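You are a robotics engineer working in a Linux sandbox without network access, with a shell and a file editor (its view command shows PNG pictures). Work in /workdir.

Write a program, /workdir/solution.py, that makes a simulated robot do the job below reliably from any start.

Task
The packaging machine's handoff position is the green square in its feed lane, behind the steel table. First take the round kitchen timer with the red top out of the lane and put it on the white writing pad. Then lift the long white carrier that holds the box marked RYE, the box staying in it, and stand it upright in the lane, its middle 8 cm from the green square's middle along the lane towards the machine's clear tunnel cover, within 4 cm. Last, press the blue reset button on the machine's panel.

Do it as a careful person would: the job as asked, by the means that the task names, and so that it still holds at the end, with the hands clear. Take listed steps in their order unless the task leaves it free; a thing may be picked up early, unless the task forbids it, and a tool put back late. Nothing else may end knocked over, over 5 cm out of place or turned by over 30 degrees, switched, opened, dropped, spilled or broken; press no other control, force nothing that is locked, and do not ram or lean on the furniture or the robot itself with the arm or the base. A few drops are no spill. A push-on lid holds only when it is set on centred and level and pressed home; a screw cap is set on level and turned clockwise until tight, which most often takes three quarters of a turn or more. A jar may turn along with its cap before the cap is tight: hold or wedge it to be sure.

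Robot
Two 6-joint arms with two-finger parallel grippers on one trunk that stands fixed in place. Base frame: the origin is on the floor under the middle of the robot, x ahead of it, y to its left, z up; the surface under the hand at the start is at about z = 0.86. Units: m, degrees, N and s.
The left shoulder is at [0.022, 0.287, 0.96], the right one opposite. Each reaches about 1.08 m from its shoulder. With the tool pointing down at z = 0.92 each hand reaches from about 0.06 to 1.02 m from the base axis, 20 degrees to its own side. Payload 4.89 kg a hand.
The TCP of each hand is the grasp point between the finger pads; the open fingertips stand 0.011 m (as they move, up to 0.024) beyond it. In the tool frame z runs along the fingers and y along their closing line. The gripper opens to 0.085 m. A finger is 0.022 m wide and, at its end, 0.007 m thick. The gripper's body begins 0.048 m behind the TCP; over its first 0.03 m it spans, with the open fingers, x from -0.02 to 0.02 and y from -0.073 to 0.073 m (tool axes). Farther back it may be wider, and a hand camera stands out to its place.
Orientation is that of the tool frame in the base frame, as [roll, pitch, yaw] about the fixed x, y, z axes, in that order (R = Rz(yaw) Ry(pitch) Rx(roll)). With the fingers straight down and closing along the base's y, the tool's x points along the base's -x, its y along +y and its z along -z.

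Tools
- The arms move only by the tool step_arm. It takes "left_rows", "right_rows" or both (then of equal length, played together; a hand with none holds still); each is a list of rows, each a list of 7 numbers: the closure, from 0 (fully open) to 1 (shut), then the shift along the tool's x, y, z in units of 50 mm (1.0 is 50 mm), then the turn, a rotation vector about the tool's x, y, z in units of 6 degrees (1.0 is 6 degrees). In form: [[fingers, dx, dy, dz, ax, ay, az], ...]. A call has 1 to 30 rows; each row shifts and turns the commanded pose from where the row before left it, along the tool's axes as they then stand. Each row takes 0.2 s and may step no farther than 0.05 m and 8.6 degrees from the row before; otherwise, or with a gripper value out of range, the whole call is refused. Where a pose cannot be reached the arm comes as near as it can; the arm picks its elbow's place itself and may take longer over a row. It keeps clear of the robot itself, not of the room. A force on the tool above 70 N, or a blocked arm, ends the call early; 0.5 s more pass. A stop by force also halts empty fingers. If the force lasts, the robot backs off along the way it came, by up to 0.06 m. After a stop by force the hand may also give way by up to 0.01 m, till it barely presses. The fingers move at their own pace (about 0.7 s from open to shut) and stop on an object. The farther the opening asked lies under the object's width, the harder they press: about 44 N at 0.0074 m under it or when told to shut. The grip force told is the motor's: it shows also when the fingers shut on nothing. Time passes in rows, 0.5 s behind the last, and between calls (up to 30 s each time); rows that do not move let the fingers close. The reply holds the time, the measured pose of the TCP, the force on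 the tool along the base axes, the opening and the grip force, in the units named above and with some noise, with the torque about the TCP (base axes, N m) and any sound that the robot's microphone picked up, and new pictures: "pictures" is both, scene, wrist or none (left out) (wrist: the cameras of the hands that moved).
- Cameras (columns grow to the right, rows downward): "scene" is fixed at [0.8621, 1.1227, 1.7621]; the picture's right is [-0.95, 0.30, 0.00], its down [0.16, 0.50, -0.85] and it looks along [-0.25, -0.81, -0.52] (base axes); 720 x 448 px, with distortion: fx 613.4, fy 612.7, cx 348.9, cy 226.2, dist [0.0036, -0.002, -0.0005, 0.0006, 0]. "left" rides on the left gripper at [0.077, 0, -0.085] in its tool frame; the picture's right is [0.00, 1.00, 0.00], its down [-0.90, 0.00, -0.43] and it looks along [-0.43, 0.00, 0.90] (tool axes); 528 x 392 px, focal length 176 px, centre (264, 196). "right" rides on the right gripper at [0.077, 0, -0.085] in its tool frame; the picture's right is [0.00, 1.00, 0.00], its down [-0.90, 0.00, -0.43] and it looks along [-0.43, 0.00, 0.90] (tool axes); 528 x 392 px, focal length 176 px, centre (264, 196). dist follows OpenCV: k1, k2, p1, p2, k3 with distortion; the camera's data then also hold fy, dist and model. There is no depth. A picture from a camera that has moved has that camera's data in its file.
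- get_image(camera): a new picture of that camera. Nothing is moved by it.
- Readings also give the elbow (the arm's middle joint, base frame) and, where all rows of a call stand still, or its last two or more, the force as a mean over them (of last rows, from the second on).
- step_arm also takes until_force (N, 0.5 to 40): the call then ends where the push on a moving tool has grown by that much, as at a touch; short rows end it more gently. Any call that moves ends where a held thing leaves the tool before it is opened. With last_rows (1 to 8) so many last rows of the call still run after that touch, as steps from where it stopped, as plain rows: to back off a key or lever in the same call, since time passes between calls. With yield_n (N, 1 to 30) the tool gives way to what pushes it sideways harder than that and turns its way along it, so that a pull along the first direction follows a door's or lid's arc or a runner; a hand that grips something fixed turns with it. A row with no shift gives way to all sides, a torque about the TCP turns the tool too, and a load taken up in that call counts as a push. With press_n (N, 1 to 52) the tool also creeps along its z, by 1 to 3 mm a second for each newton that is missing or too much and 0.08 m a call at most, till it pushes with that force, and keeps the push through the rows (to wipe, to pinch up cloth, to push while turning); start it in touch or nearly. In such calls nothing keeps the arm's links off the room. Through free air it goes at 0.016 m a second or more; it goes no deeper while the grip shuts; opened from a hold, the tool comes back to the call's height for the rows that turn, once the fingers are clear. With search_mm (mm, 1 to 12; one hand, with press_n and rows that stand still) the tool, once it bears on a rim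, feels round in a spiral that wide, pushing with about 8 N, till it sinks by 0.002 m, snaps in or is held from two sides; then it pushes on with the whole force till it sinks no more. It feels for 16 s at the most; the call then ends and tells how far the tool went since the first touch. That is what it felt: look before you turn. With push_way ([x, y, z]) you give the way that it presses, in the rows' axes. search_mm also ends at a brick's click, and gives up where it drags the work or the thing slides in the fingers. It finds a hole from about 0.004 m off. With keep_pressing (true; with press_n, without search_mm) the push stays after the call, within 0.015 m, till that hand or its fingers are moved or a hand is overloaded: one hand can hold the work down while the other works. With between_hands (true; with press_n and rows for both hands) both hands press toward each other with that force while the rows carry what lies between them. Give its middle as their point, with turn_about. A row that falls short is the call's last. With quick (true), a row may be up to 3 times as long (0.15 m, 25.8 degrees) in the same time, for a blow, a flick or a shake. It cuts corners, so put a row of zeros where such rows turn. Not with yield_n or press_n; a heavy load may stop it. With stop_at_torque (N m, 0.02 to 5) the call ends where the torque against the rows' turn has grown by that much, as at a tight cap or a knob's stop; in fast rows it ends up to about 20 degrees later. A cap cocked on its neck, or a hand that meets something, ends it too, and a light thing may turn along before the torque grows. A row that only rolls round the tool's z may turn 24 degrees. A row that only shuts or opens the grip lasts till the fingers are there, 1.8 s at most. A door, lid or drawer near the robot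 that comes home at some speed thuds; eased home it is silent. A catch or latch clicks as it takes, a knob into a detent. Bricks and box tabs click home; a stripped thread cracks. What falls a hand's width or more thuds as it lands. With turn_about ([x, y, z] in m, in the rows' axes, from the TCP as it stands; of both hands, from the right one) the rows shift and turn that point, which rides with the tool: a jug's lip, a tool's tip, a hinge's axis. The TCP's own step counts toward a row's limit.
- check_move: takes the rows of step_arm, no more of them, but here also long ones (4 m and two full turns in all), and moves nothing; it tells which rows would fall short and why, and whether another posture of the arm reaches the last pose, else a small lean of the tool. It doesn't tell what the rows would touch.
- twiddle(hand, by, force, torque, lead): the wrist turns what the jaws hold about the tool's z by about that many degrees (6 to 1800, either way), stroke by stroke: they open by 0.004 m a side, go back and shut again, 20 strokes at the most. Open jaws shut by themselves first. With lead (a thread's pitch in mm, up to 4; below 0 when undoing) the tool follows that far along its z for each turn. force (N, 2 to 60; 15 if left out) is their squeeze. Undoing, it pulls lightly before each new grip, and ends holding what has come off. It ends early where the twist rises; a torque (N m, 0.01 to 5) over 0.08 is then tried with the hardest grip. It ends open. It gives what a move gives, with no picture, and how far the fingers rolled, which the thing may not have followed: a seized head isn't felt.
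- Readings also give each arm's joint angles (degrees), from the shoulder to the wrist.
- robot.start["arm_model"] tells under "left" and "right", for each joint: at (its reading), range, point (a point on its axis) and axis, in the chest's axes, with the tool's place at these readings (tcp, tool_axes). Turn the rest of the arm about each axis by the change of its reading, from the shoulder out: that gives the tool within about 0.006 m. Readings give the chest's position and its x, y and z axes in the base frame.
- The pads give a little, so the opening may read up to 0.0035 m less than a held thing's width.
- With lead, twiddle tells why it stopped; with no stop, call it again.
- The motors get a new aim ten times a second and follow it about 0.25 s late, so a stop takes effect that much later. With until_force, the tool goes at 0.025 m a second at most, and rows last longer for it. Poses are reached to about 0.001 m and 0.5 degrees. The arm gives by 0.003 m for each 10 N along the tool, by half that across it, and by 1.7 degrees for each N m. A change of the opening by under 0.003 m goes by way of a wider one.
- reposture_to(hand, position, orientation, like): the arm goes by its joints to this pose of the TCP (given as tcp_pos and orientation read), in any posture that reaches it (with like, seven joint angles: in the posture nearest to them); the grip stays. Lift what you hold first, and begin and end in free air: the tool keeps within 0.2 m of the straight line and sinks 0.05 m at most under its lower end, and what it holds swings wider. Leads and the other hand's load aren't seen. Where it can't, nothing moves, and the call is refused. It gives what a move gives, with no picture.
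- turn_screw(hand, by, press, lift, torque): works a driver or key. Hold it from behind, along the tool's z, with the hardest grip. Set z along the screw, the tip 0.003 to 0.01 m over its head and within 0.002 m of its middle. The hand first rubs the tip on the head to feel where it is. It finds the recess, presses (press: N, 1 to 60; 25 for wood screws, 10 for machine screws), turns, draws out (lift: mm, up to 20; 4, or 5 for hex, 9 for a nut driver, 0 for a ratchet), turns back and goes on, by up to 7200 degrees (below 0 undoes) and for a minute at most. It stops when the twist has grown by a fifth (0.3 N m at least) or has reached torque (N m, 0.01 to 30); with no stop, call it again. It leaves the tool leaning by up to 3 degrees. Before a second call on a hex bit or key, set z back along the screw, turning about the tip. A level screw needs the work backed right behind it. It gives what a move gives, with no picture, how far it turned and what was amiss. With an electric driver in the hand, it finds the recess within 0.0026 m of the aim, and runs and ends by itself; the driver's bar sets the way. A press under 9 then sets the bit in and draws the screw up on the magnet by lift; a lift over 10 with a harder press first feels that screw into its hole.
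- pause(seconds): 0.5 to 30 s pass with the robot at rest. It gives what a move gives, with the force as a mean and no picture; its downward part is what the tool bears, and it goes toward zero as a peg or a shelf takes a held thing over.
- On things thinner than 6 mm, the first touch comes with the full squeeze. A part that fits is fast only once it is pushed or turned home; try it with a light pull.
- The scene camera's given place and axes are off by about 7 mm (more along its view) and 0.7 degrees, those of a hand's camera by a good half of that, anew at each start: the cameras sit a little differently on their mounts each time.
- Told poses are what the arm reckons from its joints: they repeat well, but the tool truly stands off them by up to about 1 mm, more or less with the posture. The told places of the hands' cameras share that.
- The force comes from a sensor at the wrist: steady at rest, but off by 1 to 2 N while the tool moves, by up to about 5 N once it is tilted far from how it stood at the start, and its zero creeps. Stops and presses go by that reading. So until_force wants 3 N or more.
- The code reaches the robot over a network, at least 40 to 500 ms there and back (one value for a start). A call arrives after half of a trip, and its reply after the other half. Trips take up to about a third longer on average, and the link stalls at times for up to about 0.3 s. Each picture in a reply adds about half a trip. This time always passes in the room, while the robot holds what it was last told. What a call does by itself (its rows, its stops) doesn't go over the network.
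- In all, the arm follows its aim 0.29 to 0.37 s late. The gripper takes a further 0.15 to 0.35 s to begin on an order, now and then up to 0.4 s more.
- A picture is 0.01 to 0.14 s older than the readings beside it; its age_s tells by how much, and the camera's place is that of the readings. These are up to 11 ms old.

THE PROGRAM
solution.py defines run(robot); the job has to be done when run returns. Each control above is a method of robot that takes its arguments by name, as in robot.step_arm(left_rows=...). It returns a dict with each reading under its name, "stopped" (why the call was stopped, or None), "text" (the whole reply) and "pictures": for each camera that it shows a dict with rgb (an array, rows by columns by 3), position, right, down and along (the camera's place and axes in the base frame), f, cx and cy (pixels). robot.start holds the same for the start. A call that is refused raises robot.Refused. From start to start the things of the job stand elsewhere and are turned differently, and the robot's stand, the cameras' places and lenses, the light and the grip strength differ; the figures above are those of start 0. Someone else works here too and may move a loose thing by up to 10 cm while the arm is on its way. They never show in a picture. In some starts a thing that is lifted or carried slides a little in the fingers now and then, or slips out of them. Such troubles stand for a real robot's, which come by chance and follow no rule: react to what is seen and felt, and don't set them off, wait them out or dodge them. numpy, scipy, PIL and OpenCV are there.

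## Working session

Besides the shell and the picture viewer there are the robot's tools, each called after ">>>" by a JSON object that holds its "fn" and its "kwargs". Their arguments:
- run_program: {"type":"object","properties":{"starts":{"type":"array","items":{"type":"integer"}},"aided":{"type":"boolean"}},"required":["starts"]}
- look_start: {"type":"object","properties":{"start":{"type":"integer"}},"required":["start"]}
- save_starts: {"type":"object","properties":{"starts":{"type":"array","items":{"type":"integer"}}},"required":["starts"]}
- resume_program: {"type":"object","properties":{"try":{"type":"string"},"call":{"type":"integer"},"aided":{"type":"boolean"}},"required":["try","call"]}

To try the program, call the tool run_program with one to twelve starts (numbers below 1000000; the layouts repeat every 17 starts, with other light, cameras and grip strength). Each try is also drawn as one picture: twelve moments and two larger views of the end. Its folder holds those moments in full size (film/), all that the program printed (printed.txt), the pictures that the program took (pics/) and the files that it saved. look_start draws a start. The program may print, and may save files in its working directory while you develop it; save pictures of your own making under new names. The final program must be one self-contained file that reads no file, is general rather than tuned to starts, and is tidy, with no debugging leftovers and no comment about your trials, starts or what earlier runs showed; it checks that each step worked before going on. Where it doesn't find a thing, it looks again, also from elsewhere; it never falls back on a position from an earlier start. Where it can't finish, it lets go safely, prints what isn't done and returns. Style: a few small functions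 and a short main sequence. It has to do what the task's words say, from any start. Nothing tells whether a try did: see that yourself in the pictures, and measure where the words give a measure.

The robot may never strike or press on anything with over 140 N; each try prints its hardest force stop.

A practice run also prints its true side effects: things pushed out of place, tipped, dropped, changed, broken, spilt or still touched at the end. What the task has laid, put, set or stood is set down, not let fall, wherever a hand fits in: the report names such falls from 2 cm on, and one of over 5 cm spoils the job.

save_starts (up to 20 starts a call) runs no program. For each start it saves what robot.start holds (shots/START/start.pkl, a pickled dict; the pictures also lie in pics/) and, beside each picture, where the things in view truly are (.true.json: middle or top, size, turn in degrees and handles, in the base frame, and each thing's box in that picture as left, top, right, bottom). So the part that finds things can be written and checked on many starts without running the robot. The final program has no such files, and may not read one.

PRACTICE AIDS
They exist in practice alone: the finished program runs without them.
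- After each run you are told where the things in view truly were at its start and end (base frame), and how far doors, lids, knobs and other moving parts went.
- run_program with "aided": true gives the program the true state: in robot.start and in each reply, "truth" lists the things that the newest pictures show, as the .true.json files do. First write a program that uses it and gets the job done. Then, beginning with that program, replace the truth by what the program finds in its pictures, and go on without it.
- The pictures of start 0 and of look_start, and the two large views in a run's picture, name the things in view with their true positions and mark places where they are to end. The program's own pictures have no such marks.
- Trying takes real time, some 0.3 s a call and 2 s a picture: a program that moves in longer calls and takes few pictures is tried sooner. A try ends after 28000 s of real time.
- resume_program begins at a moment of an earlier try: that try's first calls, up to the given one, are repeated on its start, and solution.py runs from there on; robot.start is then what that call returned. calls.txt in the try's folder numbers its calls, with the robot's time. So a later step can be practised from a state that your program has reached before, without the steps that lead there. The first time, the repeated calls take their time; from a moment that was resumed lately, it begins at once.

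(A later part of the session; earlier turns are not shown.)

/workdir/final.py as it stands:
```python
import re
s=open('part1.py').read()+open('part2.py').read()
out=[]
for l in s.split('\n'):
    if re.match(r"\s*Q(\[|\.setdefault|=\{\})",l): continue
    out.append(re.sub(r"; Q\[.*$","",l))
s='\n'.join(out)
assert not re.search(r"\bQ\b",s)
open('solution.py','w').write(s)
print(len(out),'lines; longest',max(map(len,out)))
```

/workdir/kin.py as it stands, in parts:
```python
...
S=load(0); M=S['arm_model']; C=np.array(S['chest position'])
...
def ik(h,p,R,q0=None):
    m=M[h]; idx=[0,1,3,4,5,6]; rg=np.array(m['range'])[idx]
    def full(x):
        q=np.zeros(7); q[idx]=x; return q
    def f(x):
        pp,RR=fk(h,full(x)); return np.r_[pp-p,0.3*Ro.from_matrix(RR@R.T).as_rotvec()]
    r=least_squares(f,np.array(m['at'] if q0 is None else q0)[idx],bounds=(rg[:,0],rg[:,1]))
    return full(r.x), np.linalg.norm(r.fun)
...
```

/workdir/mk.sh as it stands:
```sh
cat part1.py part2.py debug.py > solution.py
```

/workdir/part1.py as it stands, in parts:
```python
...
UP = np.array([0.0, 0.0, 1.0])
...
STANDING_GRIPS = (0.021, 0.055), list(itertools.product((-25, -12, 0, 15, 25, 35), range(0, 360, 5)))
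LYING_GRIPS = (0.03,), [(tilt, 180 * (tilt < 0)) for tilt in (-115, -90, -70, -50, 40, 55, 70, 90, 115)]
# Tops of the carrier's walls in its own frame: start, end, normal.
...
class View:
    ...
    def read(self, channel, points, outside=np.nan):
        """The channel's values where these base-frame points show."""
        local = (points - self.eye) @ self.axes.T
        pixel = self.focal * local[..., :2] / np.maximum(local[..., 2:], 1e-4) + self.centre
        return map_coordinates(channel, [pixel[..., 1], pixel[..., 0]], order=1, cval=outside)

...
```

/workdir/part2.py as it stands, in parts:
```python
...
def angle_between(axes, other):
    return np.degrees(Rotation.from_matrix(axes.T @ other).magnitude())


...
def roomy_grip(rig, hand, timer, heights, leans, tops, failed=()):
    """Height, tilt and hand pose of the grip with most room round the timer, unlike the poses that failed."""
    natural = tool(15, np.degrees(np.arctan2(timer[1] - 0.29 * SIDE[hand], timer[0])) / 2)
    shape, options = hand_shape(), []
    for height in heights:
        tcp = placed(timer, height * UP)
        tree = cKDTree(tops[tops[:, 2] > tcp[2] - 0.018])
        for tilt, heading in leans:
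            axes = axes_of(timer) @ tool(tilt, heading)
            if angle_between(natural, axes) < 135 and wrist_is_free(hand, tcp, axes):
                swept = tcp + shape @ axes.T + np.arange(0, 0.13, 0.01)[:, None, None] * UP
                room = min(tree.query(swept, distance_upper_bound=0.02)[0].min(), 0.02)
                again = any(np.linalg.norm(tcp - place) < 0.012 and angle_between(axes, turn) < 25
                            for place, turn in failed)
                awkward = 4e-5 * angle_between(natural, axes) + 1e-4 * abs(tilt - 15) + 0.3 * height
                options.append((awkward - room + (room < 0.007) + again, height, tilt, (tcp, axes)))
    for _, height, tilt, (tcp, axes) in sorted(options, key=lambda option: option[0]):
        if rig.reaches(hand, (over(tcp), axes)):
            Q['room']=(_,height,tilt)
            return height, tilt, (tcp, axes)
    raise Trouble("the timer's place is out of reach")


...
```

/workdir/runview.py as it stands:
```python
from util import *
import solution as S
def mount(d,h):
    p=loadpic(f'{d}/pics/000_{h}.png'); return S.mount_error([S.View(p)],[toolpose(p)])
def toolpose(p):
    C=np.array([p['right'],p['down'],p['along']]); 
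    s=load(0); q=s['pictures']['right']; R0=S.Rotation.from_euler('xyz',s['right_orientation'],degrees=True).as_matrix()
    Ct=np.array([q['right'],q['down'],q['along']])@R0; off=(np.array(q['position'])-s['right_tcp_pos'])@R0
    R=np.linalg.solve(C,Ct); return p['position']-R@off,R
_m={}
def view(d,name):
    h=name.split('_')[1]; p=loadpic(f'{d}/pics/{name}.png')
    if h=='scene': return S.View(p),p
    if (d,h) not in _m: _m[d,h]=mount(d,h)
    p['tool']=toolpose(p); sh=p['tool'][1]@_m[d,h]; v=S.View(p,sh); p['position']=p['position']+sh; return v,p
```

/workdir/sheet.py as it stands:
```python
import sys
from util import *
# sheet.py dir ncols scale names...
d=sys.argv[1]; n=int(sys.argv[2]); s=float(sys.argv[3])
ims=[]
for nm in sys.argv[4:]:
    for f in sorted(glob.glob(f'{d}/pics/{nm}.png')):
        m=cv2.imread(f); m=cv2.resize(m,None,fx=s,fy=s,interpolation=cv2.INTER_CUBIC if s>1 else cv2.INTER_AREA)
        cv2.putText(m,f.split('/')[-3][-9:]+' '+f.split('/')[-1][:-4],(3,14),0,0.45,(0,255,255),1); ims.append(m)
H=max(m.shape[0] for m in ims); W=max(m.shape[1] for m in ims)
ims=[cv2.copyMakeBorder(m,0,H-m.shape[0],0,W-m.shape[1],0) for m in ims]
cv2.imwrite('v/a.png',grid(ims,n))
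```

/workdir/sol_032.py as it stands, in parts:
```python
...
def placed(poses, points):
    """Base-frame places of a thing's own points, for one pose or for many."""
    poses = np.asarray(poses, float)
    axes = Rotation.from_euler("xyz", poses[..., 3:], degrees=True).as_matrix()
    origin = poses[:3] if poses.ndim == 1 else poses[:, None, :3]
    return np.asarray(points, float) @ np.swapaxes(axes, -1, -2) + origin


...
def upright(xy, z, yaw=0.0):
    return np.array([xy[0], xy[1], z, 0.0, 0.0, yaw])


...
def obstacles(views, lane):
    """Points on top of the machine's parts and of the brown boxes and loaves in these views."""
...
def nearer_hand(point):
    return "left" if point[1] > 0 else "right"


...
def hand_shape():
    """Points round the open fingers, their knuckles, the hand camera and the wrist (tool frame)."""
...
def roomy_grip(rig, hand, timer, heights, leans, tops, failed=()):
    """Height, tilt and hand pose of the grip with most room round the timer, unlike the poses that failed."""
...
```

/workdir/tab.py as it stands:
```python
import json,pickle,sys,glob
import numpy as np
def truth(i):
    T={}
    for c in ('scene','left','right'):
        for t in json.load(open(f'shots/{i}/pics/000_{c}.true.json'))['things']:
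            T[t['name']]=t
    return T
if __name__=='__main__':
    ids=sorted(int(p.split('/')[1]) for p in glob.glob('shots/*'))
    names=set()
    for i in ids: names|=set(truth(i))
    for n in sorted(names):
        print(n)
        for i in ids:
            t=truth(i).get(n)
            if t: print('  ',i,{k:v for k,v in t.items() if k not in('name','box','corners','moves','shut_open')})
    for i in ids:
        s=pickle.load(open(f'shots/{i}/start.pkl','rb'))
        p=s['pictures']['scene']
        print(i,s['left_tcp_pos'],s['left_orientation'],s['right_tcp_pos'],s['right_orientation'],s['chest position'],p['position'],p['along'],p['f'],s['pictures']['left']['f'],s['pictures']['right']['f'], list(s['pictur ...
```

View /workdir/v/a.png

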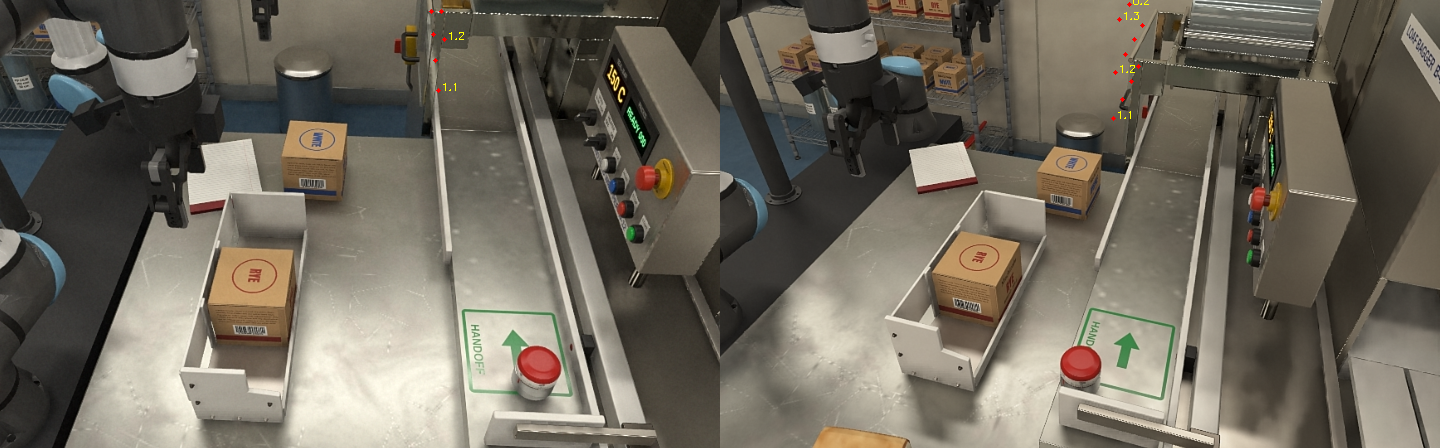

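```bash
cd /workdir && python3 sheet.py runs/033_start316 3 1 023_right 033_right 036_right 039_right 045_right 047_right; cat debug.py; cat force.py; cat util.py; cat kin.py
```

```text
# ---- development logging
_run = run
def run(robot):
    import traceback
    np.set_printoptions(precision=4, suppress=True, linewidth=250)
    log = open('log.txt', 'w'); T = {}; n = [0]
    def say(*a): print(*a, file=log, flush=True)
    def truth(r):
        for t in r.get('truth', []):
            k = t['name']
            if k not in ('dial',) and 'centre' in t and k in T and (np.abs(np.subtract(t['centre'], T[k]['centre'])).max() > 0.0015):
                say('         TRUE', k, t['centre'], t.get('yaw'), t.get('tilt'))
            T[k] = t
    truth(robot.start)
    for h in HANDS:
        if h not in robot.start['pictures']: robot.start['pictures'][h] = robot.get_image(camera=h)['pictures'][h]
    class R:
        start = robot.start; Refused = robot.Refused
        def __getattr__(s, name):
            def call(**kw):
                r = getattr(robot, name)(**kw); n[0] += 1
                if name in ('step_arm', 'pause'):
                    for h in HANDS:
                        if h + '_rows' in kw or name == 'pause':
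                            say(n[0], r['t'], h[0], r[h + '_tcp_pos'], np.round(r[h + '_orientation']).astype(int), 'F', r[h + '_wrist_force'], 'M', r[h + '_moment'], 'w', r[h + '_width'], r[h + '_gripper_force'])
                    for l in r['text'].split('\n'):
                        if not l.startswith(('t:', 'left_', 'right_', 'chest', 'left joints', 'right joints')): say('     !', l[:110])
                elif name == 'check_move':
                    if 'fall short' in r['text']: say(n[0], 'check', r['text'][:130])
                else: say(n[0], name, kw)
                truth(r)
                return r
            return call
    def wrap(name, tn):
        f = globals()[name]
        def g(*a, **k):
            Q.clear(); p = f(*a, **k); t = T.get(tn); e = ''
            if t and p is not None:
                c = t['handles'][0] if 'handles' in t else t.get('centre', t.get('top'))
                e = 'ERR %s' % ((p[:3] - c)[:3 if len(p) == 3 else 2] * 1000).round(1)
            say('   ', name, p if tn else '', {k: np.round(np.array(v, float), 3).tolist() for k, v in Q.items()}, e); return p
        globals()[name] = g
    for a in (('find_lane', 'packaging machine handoff position'), ('find_timer', 'kitchen timer'), ('find_pad', 'writing pad'), ('find_carrier', 'walled loaf carrier'), ('find_button', 'packaging machine reset button'), ('roomy_grip', None), ('timer_is_at', None)): wrap(*a)
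    _run(R())


# ---- forced faults (development only)
_run2 = run
def run(robot):
    key = '%.4f' % robot.start['left_tcp_pos'][0]
    case = CASES.get(key); done = []
    if case and case[0] == 'carrier':
        _, hands, X = case; m0 = Rig.move
        def m(self, goals, step=0.04, **o):
            h = 'right'; p = self.pose(h)[0]
            if not done and len(goals) == 2 and self.holds(h) and p[0] < X <= goals[h][0][0]:
                done.append(1); n = 1 + int(np.linalg.norm(goals[h][0] - p) / step)
                k = max(int(n * (p[0] - X) / (p[0] - goals[h][0][0])) - 3, 0)
                rows = {g: self.rows(g, goals[g], n)[:k + 4] for g in HANDS}
                for g in hands:
                    for r in rows[g][k:]: r[0] = 0.82
                self.state = self.robot.step_arm(**{g + '_rows': rows[g] for g in HANDS}); self.grip(hands, 0); return False
            return m0(self, goals, step, **o)
        Rig.move = m
    if case and case[0] == 'timer':
        _, i, X = case; m0 = Rig.move
        def m(self, goals, step=0.04, **o):
            h = list(goals)[0]; p = self.pose(h)[0]
            if not done and self.holds(h) and (p[i] - X) * (goals[h][0][i] - X) < 0:
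                done.append(1); n = 1 + int(np.linalg.norm(goals[h][0] - p) / step); rows = self.rows(h, goals[h], n)
                k = max(int(n * (p[i] - X) / (p[i] - goals[h][0][i])), 0); rows = rows[:k + 4]
                for r in rows[k:]: r[0] = 0.2
                self.state = self.robot.step_arm(**{h + '_rows': rows}); self.grip([h], 0); return False
            return m0(self, goals, step, **o)
        Rig.move = m
    if case and case[0] == 'touch':
        m0 = Rig.move; left = {1: case[1], 2: case[1]}
        def m(self, goals, step=0.04, **o):
            h = list(goals)[0]
            k = 2 if self.state[h + '_width'] < 0.02 else 1
            if 'until_force' in o and self.holds(h) and left[k]:
                left[k] -= 1
                m0(self, {g: (self.pose(g)[0] - 0.01 * UP, self.pose(g)[1]) for g in goals}, step); return False
            return m0(self, goals, step, **o)
        Rig.move = m
    if case and case[0] == 'lower':
        m0 = Rig.move
        def m(self, goals, step=0.04, **o):
            if 'until_force' in o and len(goals) == 2 and self.holds('left') and not done and self.pose('left')[0][0] > 0.8:
                done.append(1); self.shift(HANDS, -0.02 * UP); u = dict(self.unloaded); self.grip(case[1], 0.016); self.grip(case[1], 0); self.unloaded = u; return False
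            return m0(self, goals, step, **o)
        Rig.move = m
    _run2(robot)
import pickle,cv2,numpy as np,json,glob
from tab import truth
def load(i): return pickle.load(open(f'shots/{i}/start.pkl','rb'))
def proj(p,X):
    X=np.atleast_2d(np.asarray(X,float))-p['position']
    R=np.array([p['right'],p['down'],p['along']])
    c=X@R.T
    x,y=c[...,0]/c[...,2],c[...,1]/c[...,2]
    if 'dist' in p:
        k1,k2,p1,p2,k3=p['dist']; r=x*x+y*y; g=1+k1*r+k2*r*r+k3*r**3
        x,y=x*g+2*p1*x*y+p2*(r+2*x*x),y*g+p1*(r+2*y*y)+2*p2*x*y
    return np.stack([p['f']*x+p['cx'],p.get('fy',p['f'])*y+p['cy']],-1)
def loadpic(path):
    p=json.load(open(path[:-4]+'.json'))
    p={k:(np.array(v) if isinstance(v,list) else v) for k,v in p.items()}
    p['rgb']=cv2.imread(path)[...,::-1].copy(); return p
def crop(p,X,half,size):
    u,v=proj(p,X)[0]
    s=size/(2*half)
    M=np.array([[s,0,-(u-half)*s],[0,s,-(v-half)*s]])
    return cv2.warpAffine(p['rgb'][...,::-1].copy(),M,(size,size),flags=cv2.INTER_CUBIC),M
def grid(ims,n):
    ims=list(ims)
    while len(ims)%n: ims.append(ims[0]*0)
    return np.vstack([np.hstack(ims[j:j+n]) for j in range(0,len(ims),n)])
from util import *
from scipy.spatial.transform import Rotation as Ro
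from scipy.optimize import least_squares
S=load(0); M=S['arm_model']; C=np.array(S['chest position'])
def fk(h,q,pts=False):
    m=M[h]; R=np.eye(3); t=np.zeros(3); P=[]
    for a,p,q0,qq in zip(m['axis'],m['point'],m['at'],q):
        P.append(R@np.array(p)+t+C)
        r=Ro.from_rotvec(np.array(a)*np.radians(qq-q0)).as_matrix()
        t=t+R@(np.array(p)-r@np.array(p)); R=R@r
    if pts: return np.array(P)
    return R@np.array(m['tcp'])+t+C, R@np.array(m['tool_axes']).T
def tool(tilt=0,head=0,roll=0):
    return (Ro.from_euler('z',head,degrees=True)*Ro.from_euler('y',180-tilt,degrees=True)*Ro.from_euler('z',roll,degrees=True)).as_matrix()
def ik(h,p,R,q0=None):
    m=M[h]; idx=[0,1,3,4,5,6]; rg=np.array(m['range'])[idx]
    def full(x):
        q=np.zeros(7); q[idx]=x; return q
    def f(x):
        pp,RR=fk(h,full(x)); return np.r_[pp-p,0.3*Ro.from_matrix(RR@R.T).as_rotvec()]
    r=least_squares(f,np.array(m['at'] if q0 is None else q0)[idx],bounds=(rg[:,0],rg[:,1]))
    return full(r.x), np.linalg.norm(r.fun)
if __name__=='__main__':
    np.set_printoptions(precision=3,suppress=True,linewidth=200)
    for h,p in [('left',[0.87,-0.047,1.0]),('left',[0.87,-0.047,1.08]),('left',[0.87,-0.1,1.08]),('right',[0.85,-0.183,1.09]),('right',[0.917,-0.19,0.92]),('right',[0.917,-0.1,0.92]),('right',[0.917,0.0,0.92]),('right',[0.917,-0.19,1.05]),('right',[0.28,0.23,0.89]),('right',[0.3,-0.1,0.89]),('left',[0.45,-0.12,0.96]),('right',[0.42,-0.45,0.97]),('left',[1.04,-0.08,1.05]),('right',[1.04,-0.08,1.05]),('right',[1.04,0.02,1.05]),('left',[1.04,0.02,1.05]),('left',[1.04,0.17,1.05])]:
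        print(h,p)
        for t in (0,15,25,35,45,55):
            q,e=ik(h,np.array(p),tool(t)); print('    ',t,np.round(q),round(e,4))
```

View /workdir/v/a.png

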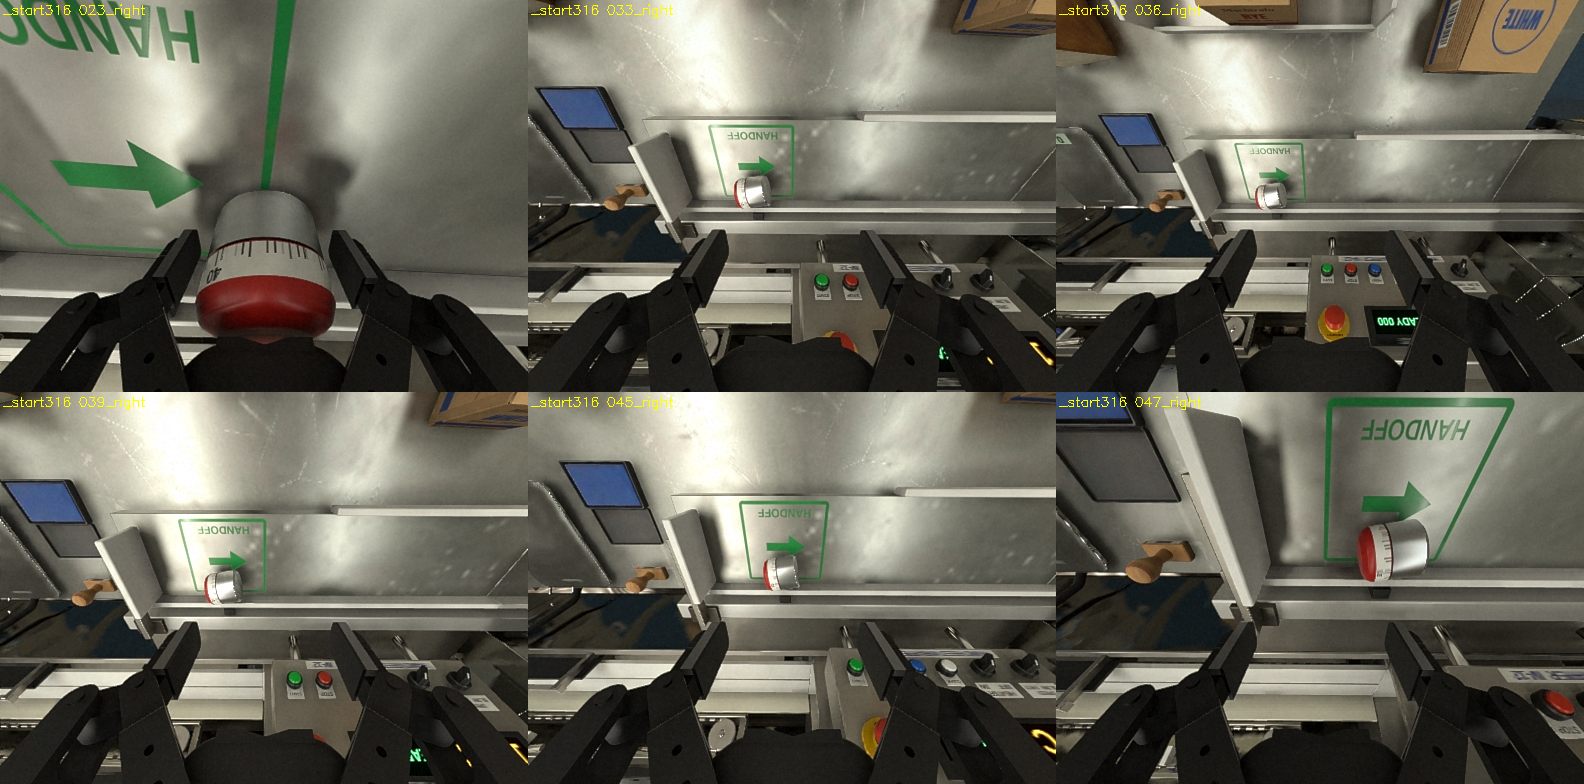

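```bash
cd /workdir && cat ly3.py; cat > ly4.py <<'E'
import sys, itertools, importlib
from kin import *
from multiprocessing import Pool
import sol_032 as S
class Rig:
    def reaches(s,h,g):
        q,e=ik(h,g[0],g[1]); return e<0.002
def one(a):
    ly,x,dy,yaw,rolls=a
    lane=S.upright([0.88,ly],0.9); tops=S.obstacles([],lane)
    foot=S.placed(S.upright([x,ly+dy],0.931,yaw),[-0.03,0,0]); t=np.r_[foot,0,90,yaw]
    leans=[(tl,180*(tl<0)+r) for tl in (-115,-90,-70,-50,40,55,70,90,115) for r in rolls]
    try: h,tl,(tcp,ax)=S.roomy_grip(Rig(),S.nearer_hand(t),t,(0.03,),leans,tops)
    except S.Trouble: return None
    sw=tcp+S.hand_shape()@ax.T
    tree=S.cKDTree(tops[tops[:,2]>tcp[2]-0.018])
    return tl,tree.query(sw+np.arange(0,0.13,0.01)[:,None,None]*S.UP)[0].min(),sw[:,2].min()-0.9
if __name__=='__main__':
  for rolls in eval(sys.argv[1]):
    print('rolls',rolls)
    for ly,dy in ((-0.32,-0.07),(-0.27,0),(-0.22,0.1),(-0.07,0.05)):
      for x in (0.82,0.87,0.91,0.938):
        with Pool(8) as p: r=p.map(one,[(ly,x,dy,yaw,rolls) for yaw in range(0,360,30)])
        print('%5.2f %.3f'%(ly+dy,x),' '.join('     --    ' if k is None else '%4d/%2d/%2d '%(k[0],min(k[1],0.099)*1000,k[2]*1000) for k in r))
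E
nproc; time python3 ly4.py "[(0,),(0,-16,16)]"
```

```text
from runview import *
import v2_part1 as O, re, sys
np.set_printoptions(precision=3,suppress=True,linewidth=200)
ds=sorted(glob.glob('runs/009_*')+glob.glob('runs/015_*'))[int(sys.argv[1])::2]
for d in ds:
    L=open(d+'/log.txt').read(); m=re.findall(r'find_lane \[([^\]]*)\]',L)[-1]; lane=np.array(m.split(),float)
    for f in sorted(glob.glob(d+'/pics/*.png')):
        n=f.split('/')[-1][:-4]; v,p=view(d,n); S.Q.clear(); r=S.find_timer(v,lane); o=O.find_timer(v,lane)
        q=np.round(S.Q.get('timer',[]),2).tolist()
        same=(r is None and o is None) or (r is not None and o is not None and abs(r-o).max()<0.004)
        if not same: print(d[5:],n,None if r is None else r[[0,1,2,4]],None if o is None else o[:3],[x for x in q if max(x[:3])>0.5],flush=True)
2
rolls (0,)
-0.39 0.820   90/ 8/20    70/14/16    55/41/15    40/64/15   -50/45/15   -50/28/15   -70/ 8/16  -115/16/16    90/28/20    90/46/20    90/44/20   115/22/16 
-0.39 0.870   90/ 8/20    90/ 9/20    70/34/16    40/29/15   -50/41/15   -50/21/15   -70/ 7/16   -90/ 9/20    90/28/20    90/43/20    90/28/20   115/16/16 
-0.39 0.910   90/ 8/20    90/ 9/20    90/11/20    70/ 9/16    70/11/16   -50/21/15   -70/ 7/16   -90/ 9/20    70/ 9/16    70/ 8/16    90/11/20   115/16/16 
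-0.39 0.938  115/ 8/16   115/ 3/16   115/ 2/16       --      -50/ 3/15   -50/ 2/15   -70/ 7/16   -50/ 2/15    70/ 3/16       --      115/ 4/16   115/ 3/16 
-0.27 0.820   70/77/16    70/81/16    70/77/16    40/41/15    55/59/15   -50/67/15   -70/77/16   -70/56/16   -50/20/15    40/21/15    55/36/15    70/56/16 
-0.27 0.870   90/77/20    90/58/20    90/43/20    40/29/15    55/49/15   -50/59/15   -70/77/16   -70/56/16    55/36/15    40/21/15    70/34/16    90/58/20 
-0.27 0.910   90/49/20    90/25/20    90/11/20    90/10/20    70/10/16   -50/21/15   -70/46/16   -70/23/16    55/ 9/15    70/ 8/16    90/11/20    90/25/20 
-0.27 0.938  115/17/16   115/ 4/16   115/ 3/16   115/ 4/16    55/ 4/15   -70/ 3/16   -70/18/16   -70/ 4/16    55/ 2/15    55/ 4/15   115/ 4/16   115/ 3/16 
-0.12 0.820   90/21/20    90/17/20    90/25/20    55/31/15    55/37/15   -50/25/15   -70/18/16   -70/16/16   -50/21/15    55/44/15    40/48/15    90/46/20 
-0.12 0.870   90/69/20    90/44/20    90/43/20    90/43/20    55/37/15   -70/33/16   -70/49/16   -70/33/16   -50/48/15    55/32/15    90/43/20    90/58/20 
-0.12 0.910  115/30/16   115/22/16   115/10/16   115/ 8/16    40/ 9/15   -70/23/16   -70/39/16   -70/23/16    70/10/16    55/ 7/15       --      115/22/16 
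-0.12 0.938  115/17/16   115/ 3/16   115/ 4/16       --          --      -70/ 4/16   -70/18/16   -70/ 3/16   -50/ 4/15   -50/ 3/15       --      115/ 4/16 
-0.02 0.820   90/51/20    90/51/20    90/68/20    90/84/20    55/37/15   -50/40/15   -50/40/15   -70/58/16    40/45/15   115/22/16   115/22/16    90/71/20 
-0.02 0.870  115/66/16   115/62/16   115/49/16   115/35/16       --      -70/35/16   -50/54/15   -70/63/16       --      115/35/16   115/23/16   115/24/16 
-0.02 0.910  115/45/16   115/23/16   115/10/16       --          --      -50/21/15   -50/44/15   -70/23/16       --          --      115/10/16   115/23/16 
-0.02 0.938  115/17/16   115/ 3/16   115/ 4/16       --          --      -50/ 2/15   -50/16/15   -70/ 4/16       --          --          --          --    
rolls (0, -16, 16)
-0.39 0.820   90/19/ 6    55/30/ 2    40/43/ 2    40/64/ 2   -50/45/ 2   -50/28/15   -70/19/ 3   -90/18/ 6    70/25/ 3    90/43/ 6    90/30/ 6    90/19/ 6 
-0.39 0.870   90/19/ 6    70/26/ 3    55/42/ 2    40/42/ 2   -50/38/ 2   -50/21/15   -70/17/ 3   -90/19/ 6    90/34/ 6    90/35/ 6    90/28/20    90/18/ 6 
-0.39 0.910   90/19/ 6    90/19/ 6    70/12/ 3    40/ 7/ 2    55/14/ 2   -50/21/15   -70/17/ 3   -90/19/ 6    70/13/ 3    70/ 8/16   115/14/ 3   115/24/ 3 
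-0.39 0.938  115/17/ 3    90/ 4/ 6    70/ 5/ 3    40/ 5/ 2    55/ 4/ 2   -70/ 6/ 3   -70/18/ 3   -70/ 4/ 3    55/ 3/ 2    70/ 5/ 3    70/ 5/ 3   115/ 5/ 3 
-0.27 0.820   70/77/16    70/76/ 3    55/54/ 2    40/40/ 2    55/68/ 2   -50/67/15   -70/77/16   -70/56/16    55/48/ 2    40/21/15    55/26/ 2    55/37/ 2 
-0.27 0.870   90/77/20    90/58/20    70/51/ 3    40/42/ 2    55/51/ 2   -50/59/15   -70/77/16   -70/56/16    55/42/ 2    40/21/15    55/26/ 2    70/40/ 3 
-0.27 0.910   90/49/20    90/25/20    70/11/ 3    40/ 8/ 2    55/14/ 2   -50/21/15   -70/46/16   -70/23/16    55/14/ 2    55/ 8/ 2    55/13/ 2    90/25/20 
-0.27 0.938  115/17/16    90/ 4/ 6    90/ 4/ 6    40/ 5/ 2    55/ 4/15   -70/ 5/ 3   -70/18/16   -70/ 6/ 3   -50/ 2/ 2    55/ 5/ 2    70/ 5/ 3    90/ 5/ 6 
-0.12 0.820   90/21/20    90/17/20    90/25/20    55/27/ 2    55/38/ 2   -50/25/15   -70/24/ 3   -70/16/16   -50/26/ 2    40/45/ 2    40/51/ 2    70/43/ 3 
-0.12 0.870   90/69/20    90/44/20    90/43/20    55/19/ 2    55/27/ 2   -70/33/16   -70/49/16   -70/33/16   -50/38/ 2    40/23/ 2    40/22/ 2    70/62/ 3 
-0.12 0.910  115/30/16   115/22/16    90/11/ 6    70/ 8/ 3    55/14/ 2   -70/23/16   -70/39/16   -70/23/16    55/14/ 2    55/ 7/ 2    55/13/ 2    90/25/ 6 
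-0.12 0.938  115/17/16   115/ 5/ 3   115/ 4/16    90/ 5/ 6   -50/ 3/ 2   -70/ 6/ 3   -70/18/16   -70/ 5/ 3   -50/ 4/15    55/ 4/ 2    70/ 4/ 3    90/ 4/ 6 
-0.02 0.820   90/51/20    90/51/20    90/68/20    55/28/ 2    55/43/ 2   -50/40/15   -50/40/15   -70/58/16    40/45/15    70/96/ 3    90/81/ 6    70/73/ 3 
-0.02 0.870   90/82/ 6   115/62/16    90/50/ 6    90/49/ 6    55/40/ 2   -70/35/16   -50/54/15   -70/63/16    55/51/ 2    90/49/ 6   115/23/16    90/65/ 6 
-0.02 0.910  115/45/16   115/23/16   115/14/ 3    90/ 9/ 6    55/14/ 2   -50/21/15   -50/44/15   -70/23/16       --      115/ 8/ 3   115/14/ 3   115/23/16 
-0.02 0.938  115/17/16   115/ 6/ 3   115/ 4/16   115/ 5/ 3       --      -70/ 6/ 3   -50/16/15   -70/ 6/ 3       --      115/ 5/ 3   115/ 1/ 3   115/ 6/ 3 
real	0m7.444s
user	0m11.502s
sys	0m1.811s
```

```bash
cd /workdir && cp part1.py v4_part1.py && cp part2.py v4_part2.py && grep -n "LYING_GRIPS\|awkward" part1.py part2.py && python3 - <<'E'
for f in ('part1.py','part2.py'):
    s=open(f).read()
    s=s.replace('''LYING_GRIPS = (0.03,), [(tilt, 180 * (tilt < 0)) for tilt in (-115, -90, -70, -50, 40, 55, 70, 90, 115)]''',
'''LYING_GRIPS = (0.03,), [(tilt, 180 * (tilt < 0) + slant)
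                        for tilt in (-115, -90, -70, -50, 40, 55, 70, 90, 115) for slant in (-16, 0, 16)]''')
    s=s.replace('''                awkward = 4e-5 * angle_between(natural, axes) + 1e-4 * abs(tilt - 15) + 0.3 * height
''','''                awkward = (4e-5 * angle_between(natural, axes) + 1e-4 * abs(tilt - 15)
                           + 0.3 * height + 0.03 * abs(axes[:, 1] @ UP))
''')
    open(f,'w').write(s)
E
diff v4_part1.py part1.py; diff v4_part2.py part2.py; python3 final.py; cp solution.py sol_new.py; sed -i 's/import sol_032 as S/import sol_new as S/' ly4.py; python3 ly4.py "[(0,-16,16)]"; sh mk.sh
```

```text
part1.py:48:LYING_GRIPS = (0.03,), [(tilt, 180 * (tilt < 0)) for tilt in (-115, -90, -70, -50, 40, 55, 70, 90, 115)]
part2.py:178:                awkward = 4e-5 * angle_between(natural, axes) + 1e-4 * abs(tilt - 15) + 0.3 * height
part2.py:179:                options.append((awkward - room + (room < 0.007) + again, height, tilt, (tcp, axes)))
part2.py:193:    grips = LYING_GRIPS if lying(timer) else STANDING_GRIPS
48c48,49
< LYING_GRIPS = (0.03,), [(tilt, 180 * (tilt < 0)) for tilt in (-115, -90, -70, -50, 40, 55, 70, 90, 115)]
---
> LYING_GRIPS = (0.03,), [(tilt, 180 * (tilt < 0) + slant)
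>                         for tilt in (-115, -90, -70, -50, 40, 55, 70, 90, 115) for slant in (-16, 0, 16)]
178c178,179
<                 awkward = 4e-5 * angle_between(natural, axes) + 1e-4 * abs(tilt - 15) + 0.3 * height
---
>                 awkward = (4e-5 * angle_between(natural, axes) + 1e-4 * abs(tilt - 15)
>                            + 0.3 * height + 0.03 * abs(axes[:, 1] @ UP))
791 lines; longest 116
rolls (0, -16, 16)
-0.39 0.820   90/19/ 6    70/14/16    55/41/15    40/64/15   -50/45/15   -50/28/15   -70/19/ 3  -115/16/16    90/28/20    90/46/20    90/44/20   115/22/16 
-0.39 0.870   90/19/ 6    70/26/ 3    70/34/16    40/29/15   -50/41/15   -50/21/15   -70/17/ 3   -90/19/ 6    90/28/20    90/43/20    90/28/20   115/16/16 
-0.39 0.910   90/19/ 6    90/19/ 6    90/11/20    70/ 9/16    70/11/16   -50/21/15   -70/17/ 3   -90/19/ 6    70/ 9/16    70/ 8/16    90/11/20   115/16/16 
-0.39 0.938  115/17/ 3   115/ 3/16   115/ 2/16    40/ 5/ 2   -50/ 3/15   -50/ 2/15   -70/18/ 3   -50/ 2/15    70/ 3/16    70/ 5/ 3   115/ 4/16   115/ 3/16 
-0.27 0.820   70/77/16    70/81/16    70/77/16    40/41/15    55/59/15   -50/67/15   -70/77/16   -70/56/16   -50/20/15    40/21/15    55/36/15    70/56/16 
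-0.27 0.870   90/77/20    90/58/20    90/43/20    40/29/15    55/49/15   -50/59/15   -70/77/16   -70/56/16    55/36/15    40/21/15    70/34/16    90/58/20 
-0.27 0.910   90/49/20    90/25/20    90/11/20    90/10/20    70/10/16   -50/21/15   -70/46/16   -70/23/16    55/ 9/15    70/ 8/16    90/11/20    90/25/20 
-0.27 0.938  115/17/16   115/ 4/16   115/ 3/16   115/ 4/16    55/ 4/15   -70/ 3/16   -70/18/16   -70/ 4/16    55/ 2/15    55/ 4/15   115/ 4/16   115/ 3/16 
-0.12 0.820   90/21/20    90/17/20    90/25/20    55/31/15    55/37/15   -50/25/15   -70/18/16   -70/16/16   -50/21/15    55/44/15    40/48/15    90/46/20 
-0.12 0.870   90/69/20    90/44/20    90/43/20    90/43/20    55/37/15   -70/33/16   -70/49/16   -70/33/16   -50/48/15    55/32/15    90/43/20    90/58/20 
-0.12 0.910  115/30/16   115/22/16   115/10/16   115/ 8/16    40/ 9/15   -70/23/16   -70/39/16   -70/23/16    70/10/16    55/ 7/15    55/13/ 2   115/22/16 
-0.12 0.938  115/17/16   115/ 3/16   115/ 4/16    90/ 5/ 6   -50/ 3/ 2   -70/ 4/16   -70/18/16   -70/ 3/16   -50/ 4/15   -50/ 3/15    70/ 4/ 3   115/ 4/16 
-0.02 0.820   90/51/20    90/51/20    90/68/20    90/84/20    55/37/15   -50/40/15   -50/40/15   -70/58/16    40/45/15   115/22/16   115/22/16    90/71/20 
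-0.02 0.870  115/66/16   115/62/16   115/49/16   115/35/16    55/40/ 2   -70/35/16   -50/54/15   -70/63/16    55/51/ 2   115/35/16   115/23/16   115/24/16 
-0.02 0.910  115/45/16   115/23/16   115/10/16    90/ 9/ 6    55/14/ 2   -50/21/15   -50/44/15   -70/23/16       --      115/ 8/ 3   115/10/16   115/23/16 
-0.02 0.938  115/17/16   115/ 3/16   115/ 4/16   115/ 5/ 3       --      -50/ 2/15   -50/16/15   -70/ 4/16       --      115/ 5/ 3   115/ 1/ 3   115/ 6/ 3 
```

>>> {"fn": "resume_program", "kwargs": {"try": "033_start316", "call": 27, "aided": true}}

```text
start 316: the program ran to its end; ended at 230 s after 90 calls; force stops 0; side effects: none; picture: runs/034_start316/film.png
truly, at the start (base frame, m): kitchen timer middle [0.913, -0.193, 0.917], turned 76.0 degrees; writing pad middle [0.302, -0.094, 0.864], turned 137.0 degrees; walled loaf carrier middle [0.545, -0.252, 0.929], turned 0.0 degrees; packaging machine handoff position top [0.88, -0.27, 0.9], turned -90.0 degrees; packaging machine reset button middle [1.054, -0.03, 1.04], slid to -0.0 (shut 0.0, open 0.004); small rye bread box middle [0.55, -0.251, 0.92], turned -90.0 degrees; small white bread box middle [0.62, 0.109, 0.915], turned -92.0 degrees; bread block middle [0.6, -0.6, 0.919]
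truly, at the end (base frame, m): kitchen timer middle [0.294, -0.124, 0.885], turned 100.0 degrees; writing pad middle [0.302, -0.094, 0.864], turned 137.0 degrees; walled loaf carrier middle [0.876, -0.19, 0.969], turned 0.0 degrees; packaging machine reset button middle [1.054, -0.03, 1.04], slid to -0.0 (shut 0.0, open 0.004); bread block middle [0.6, -0.6, 0.919]; tunnel guard lid middle [0.753, 0.55, 1.039], turned to -0.0 degrees (shut 0.0, open 195.0)
truly, parts that move: packaging machine reset button slides from 0 (shut) to 4 (open) mm: -0 at the start, -0 to 3.5 on the way, -0 at the end; tunnel guard lid turns from 0 (shut) to 195 (open) degrees: -0 at the start, -0 to -0 on the way, -0 at the end; dial turns from 0 (shut) to 355 (open) degrees: 0 at the start, 0 to 0.4 on the way, -0 at the end; feed pusher slides from 0 (shut) to 1280 (open) mm: 0 at the start, 0 to 0 on the way, 0 at the end; packaging machine emergency stop slides from 0 (shut) to 8 (open) mm: 0 at the start, 0 to 0 on the way, 0 at the end; packaging machine start button slides from 0 (shut) to 4 (open) mm: -0 at the start, -0 to -0 on the way, -0 at the end; packaging machine stop button slides from 0 (shut) to 4 (open) mm: -0 at the start, -0 to -0 on the way, -0 at the end; counter clear button slides from 0 (shut) to 4 (open) mm: -0 at the start, -0 to -0 on the way, -0 at the end
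```

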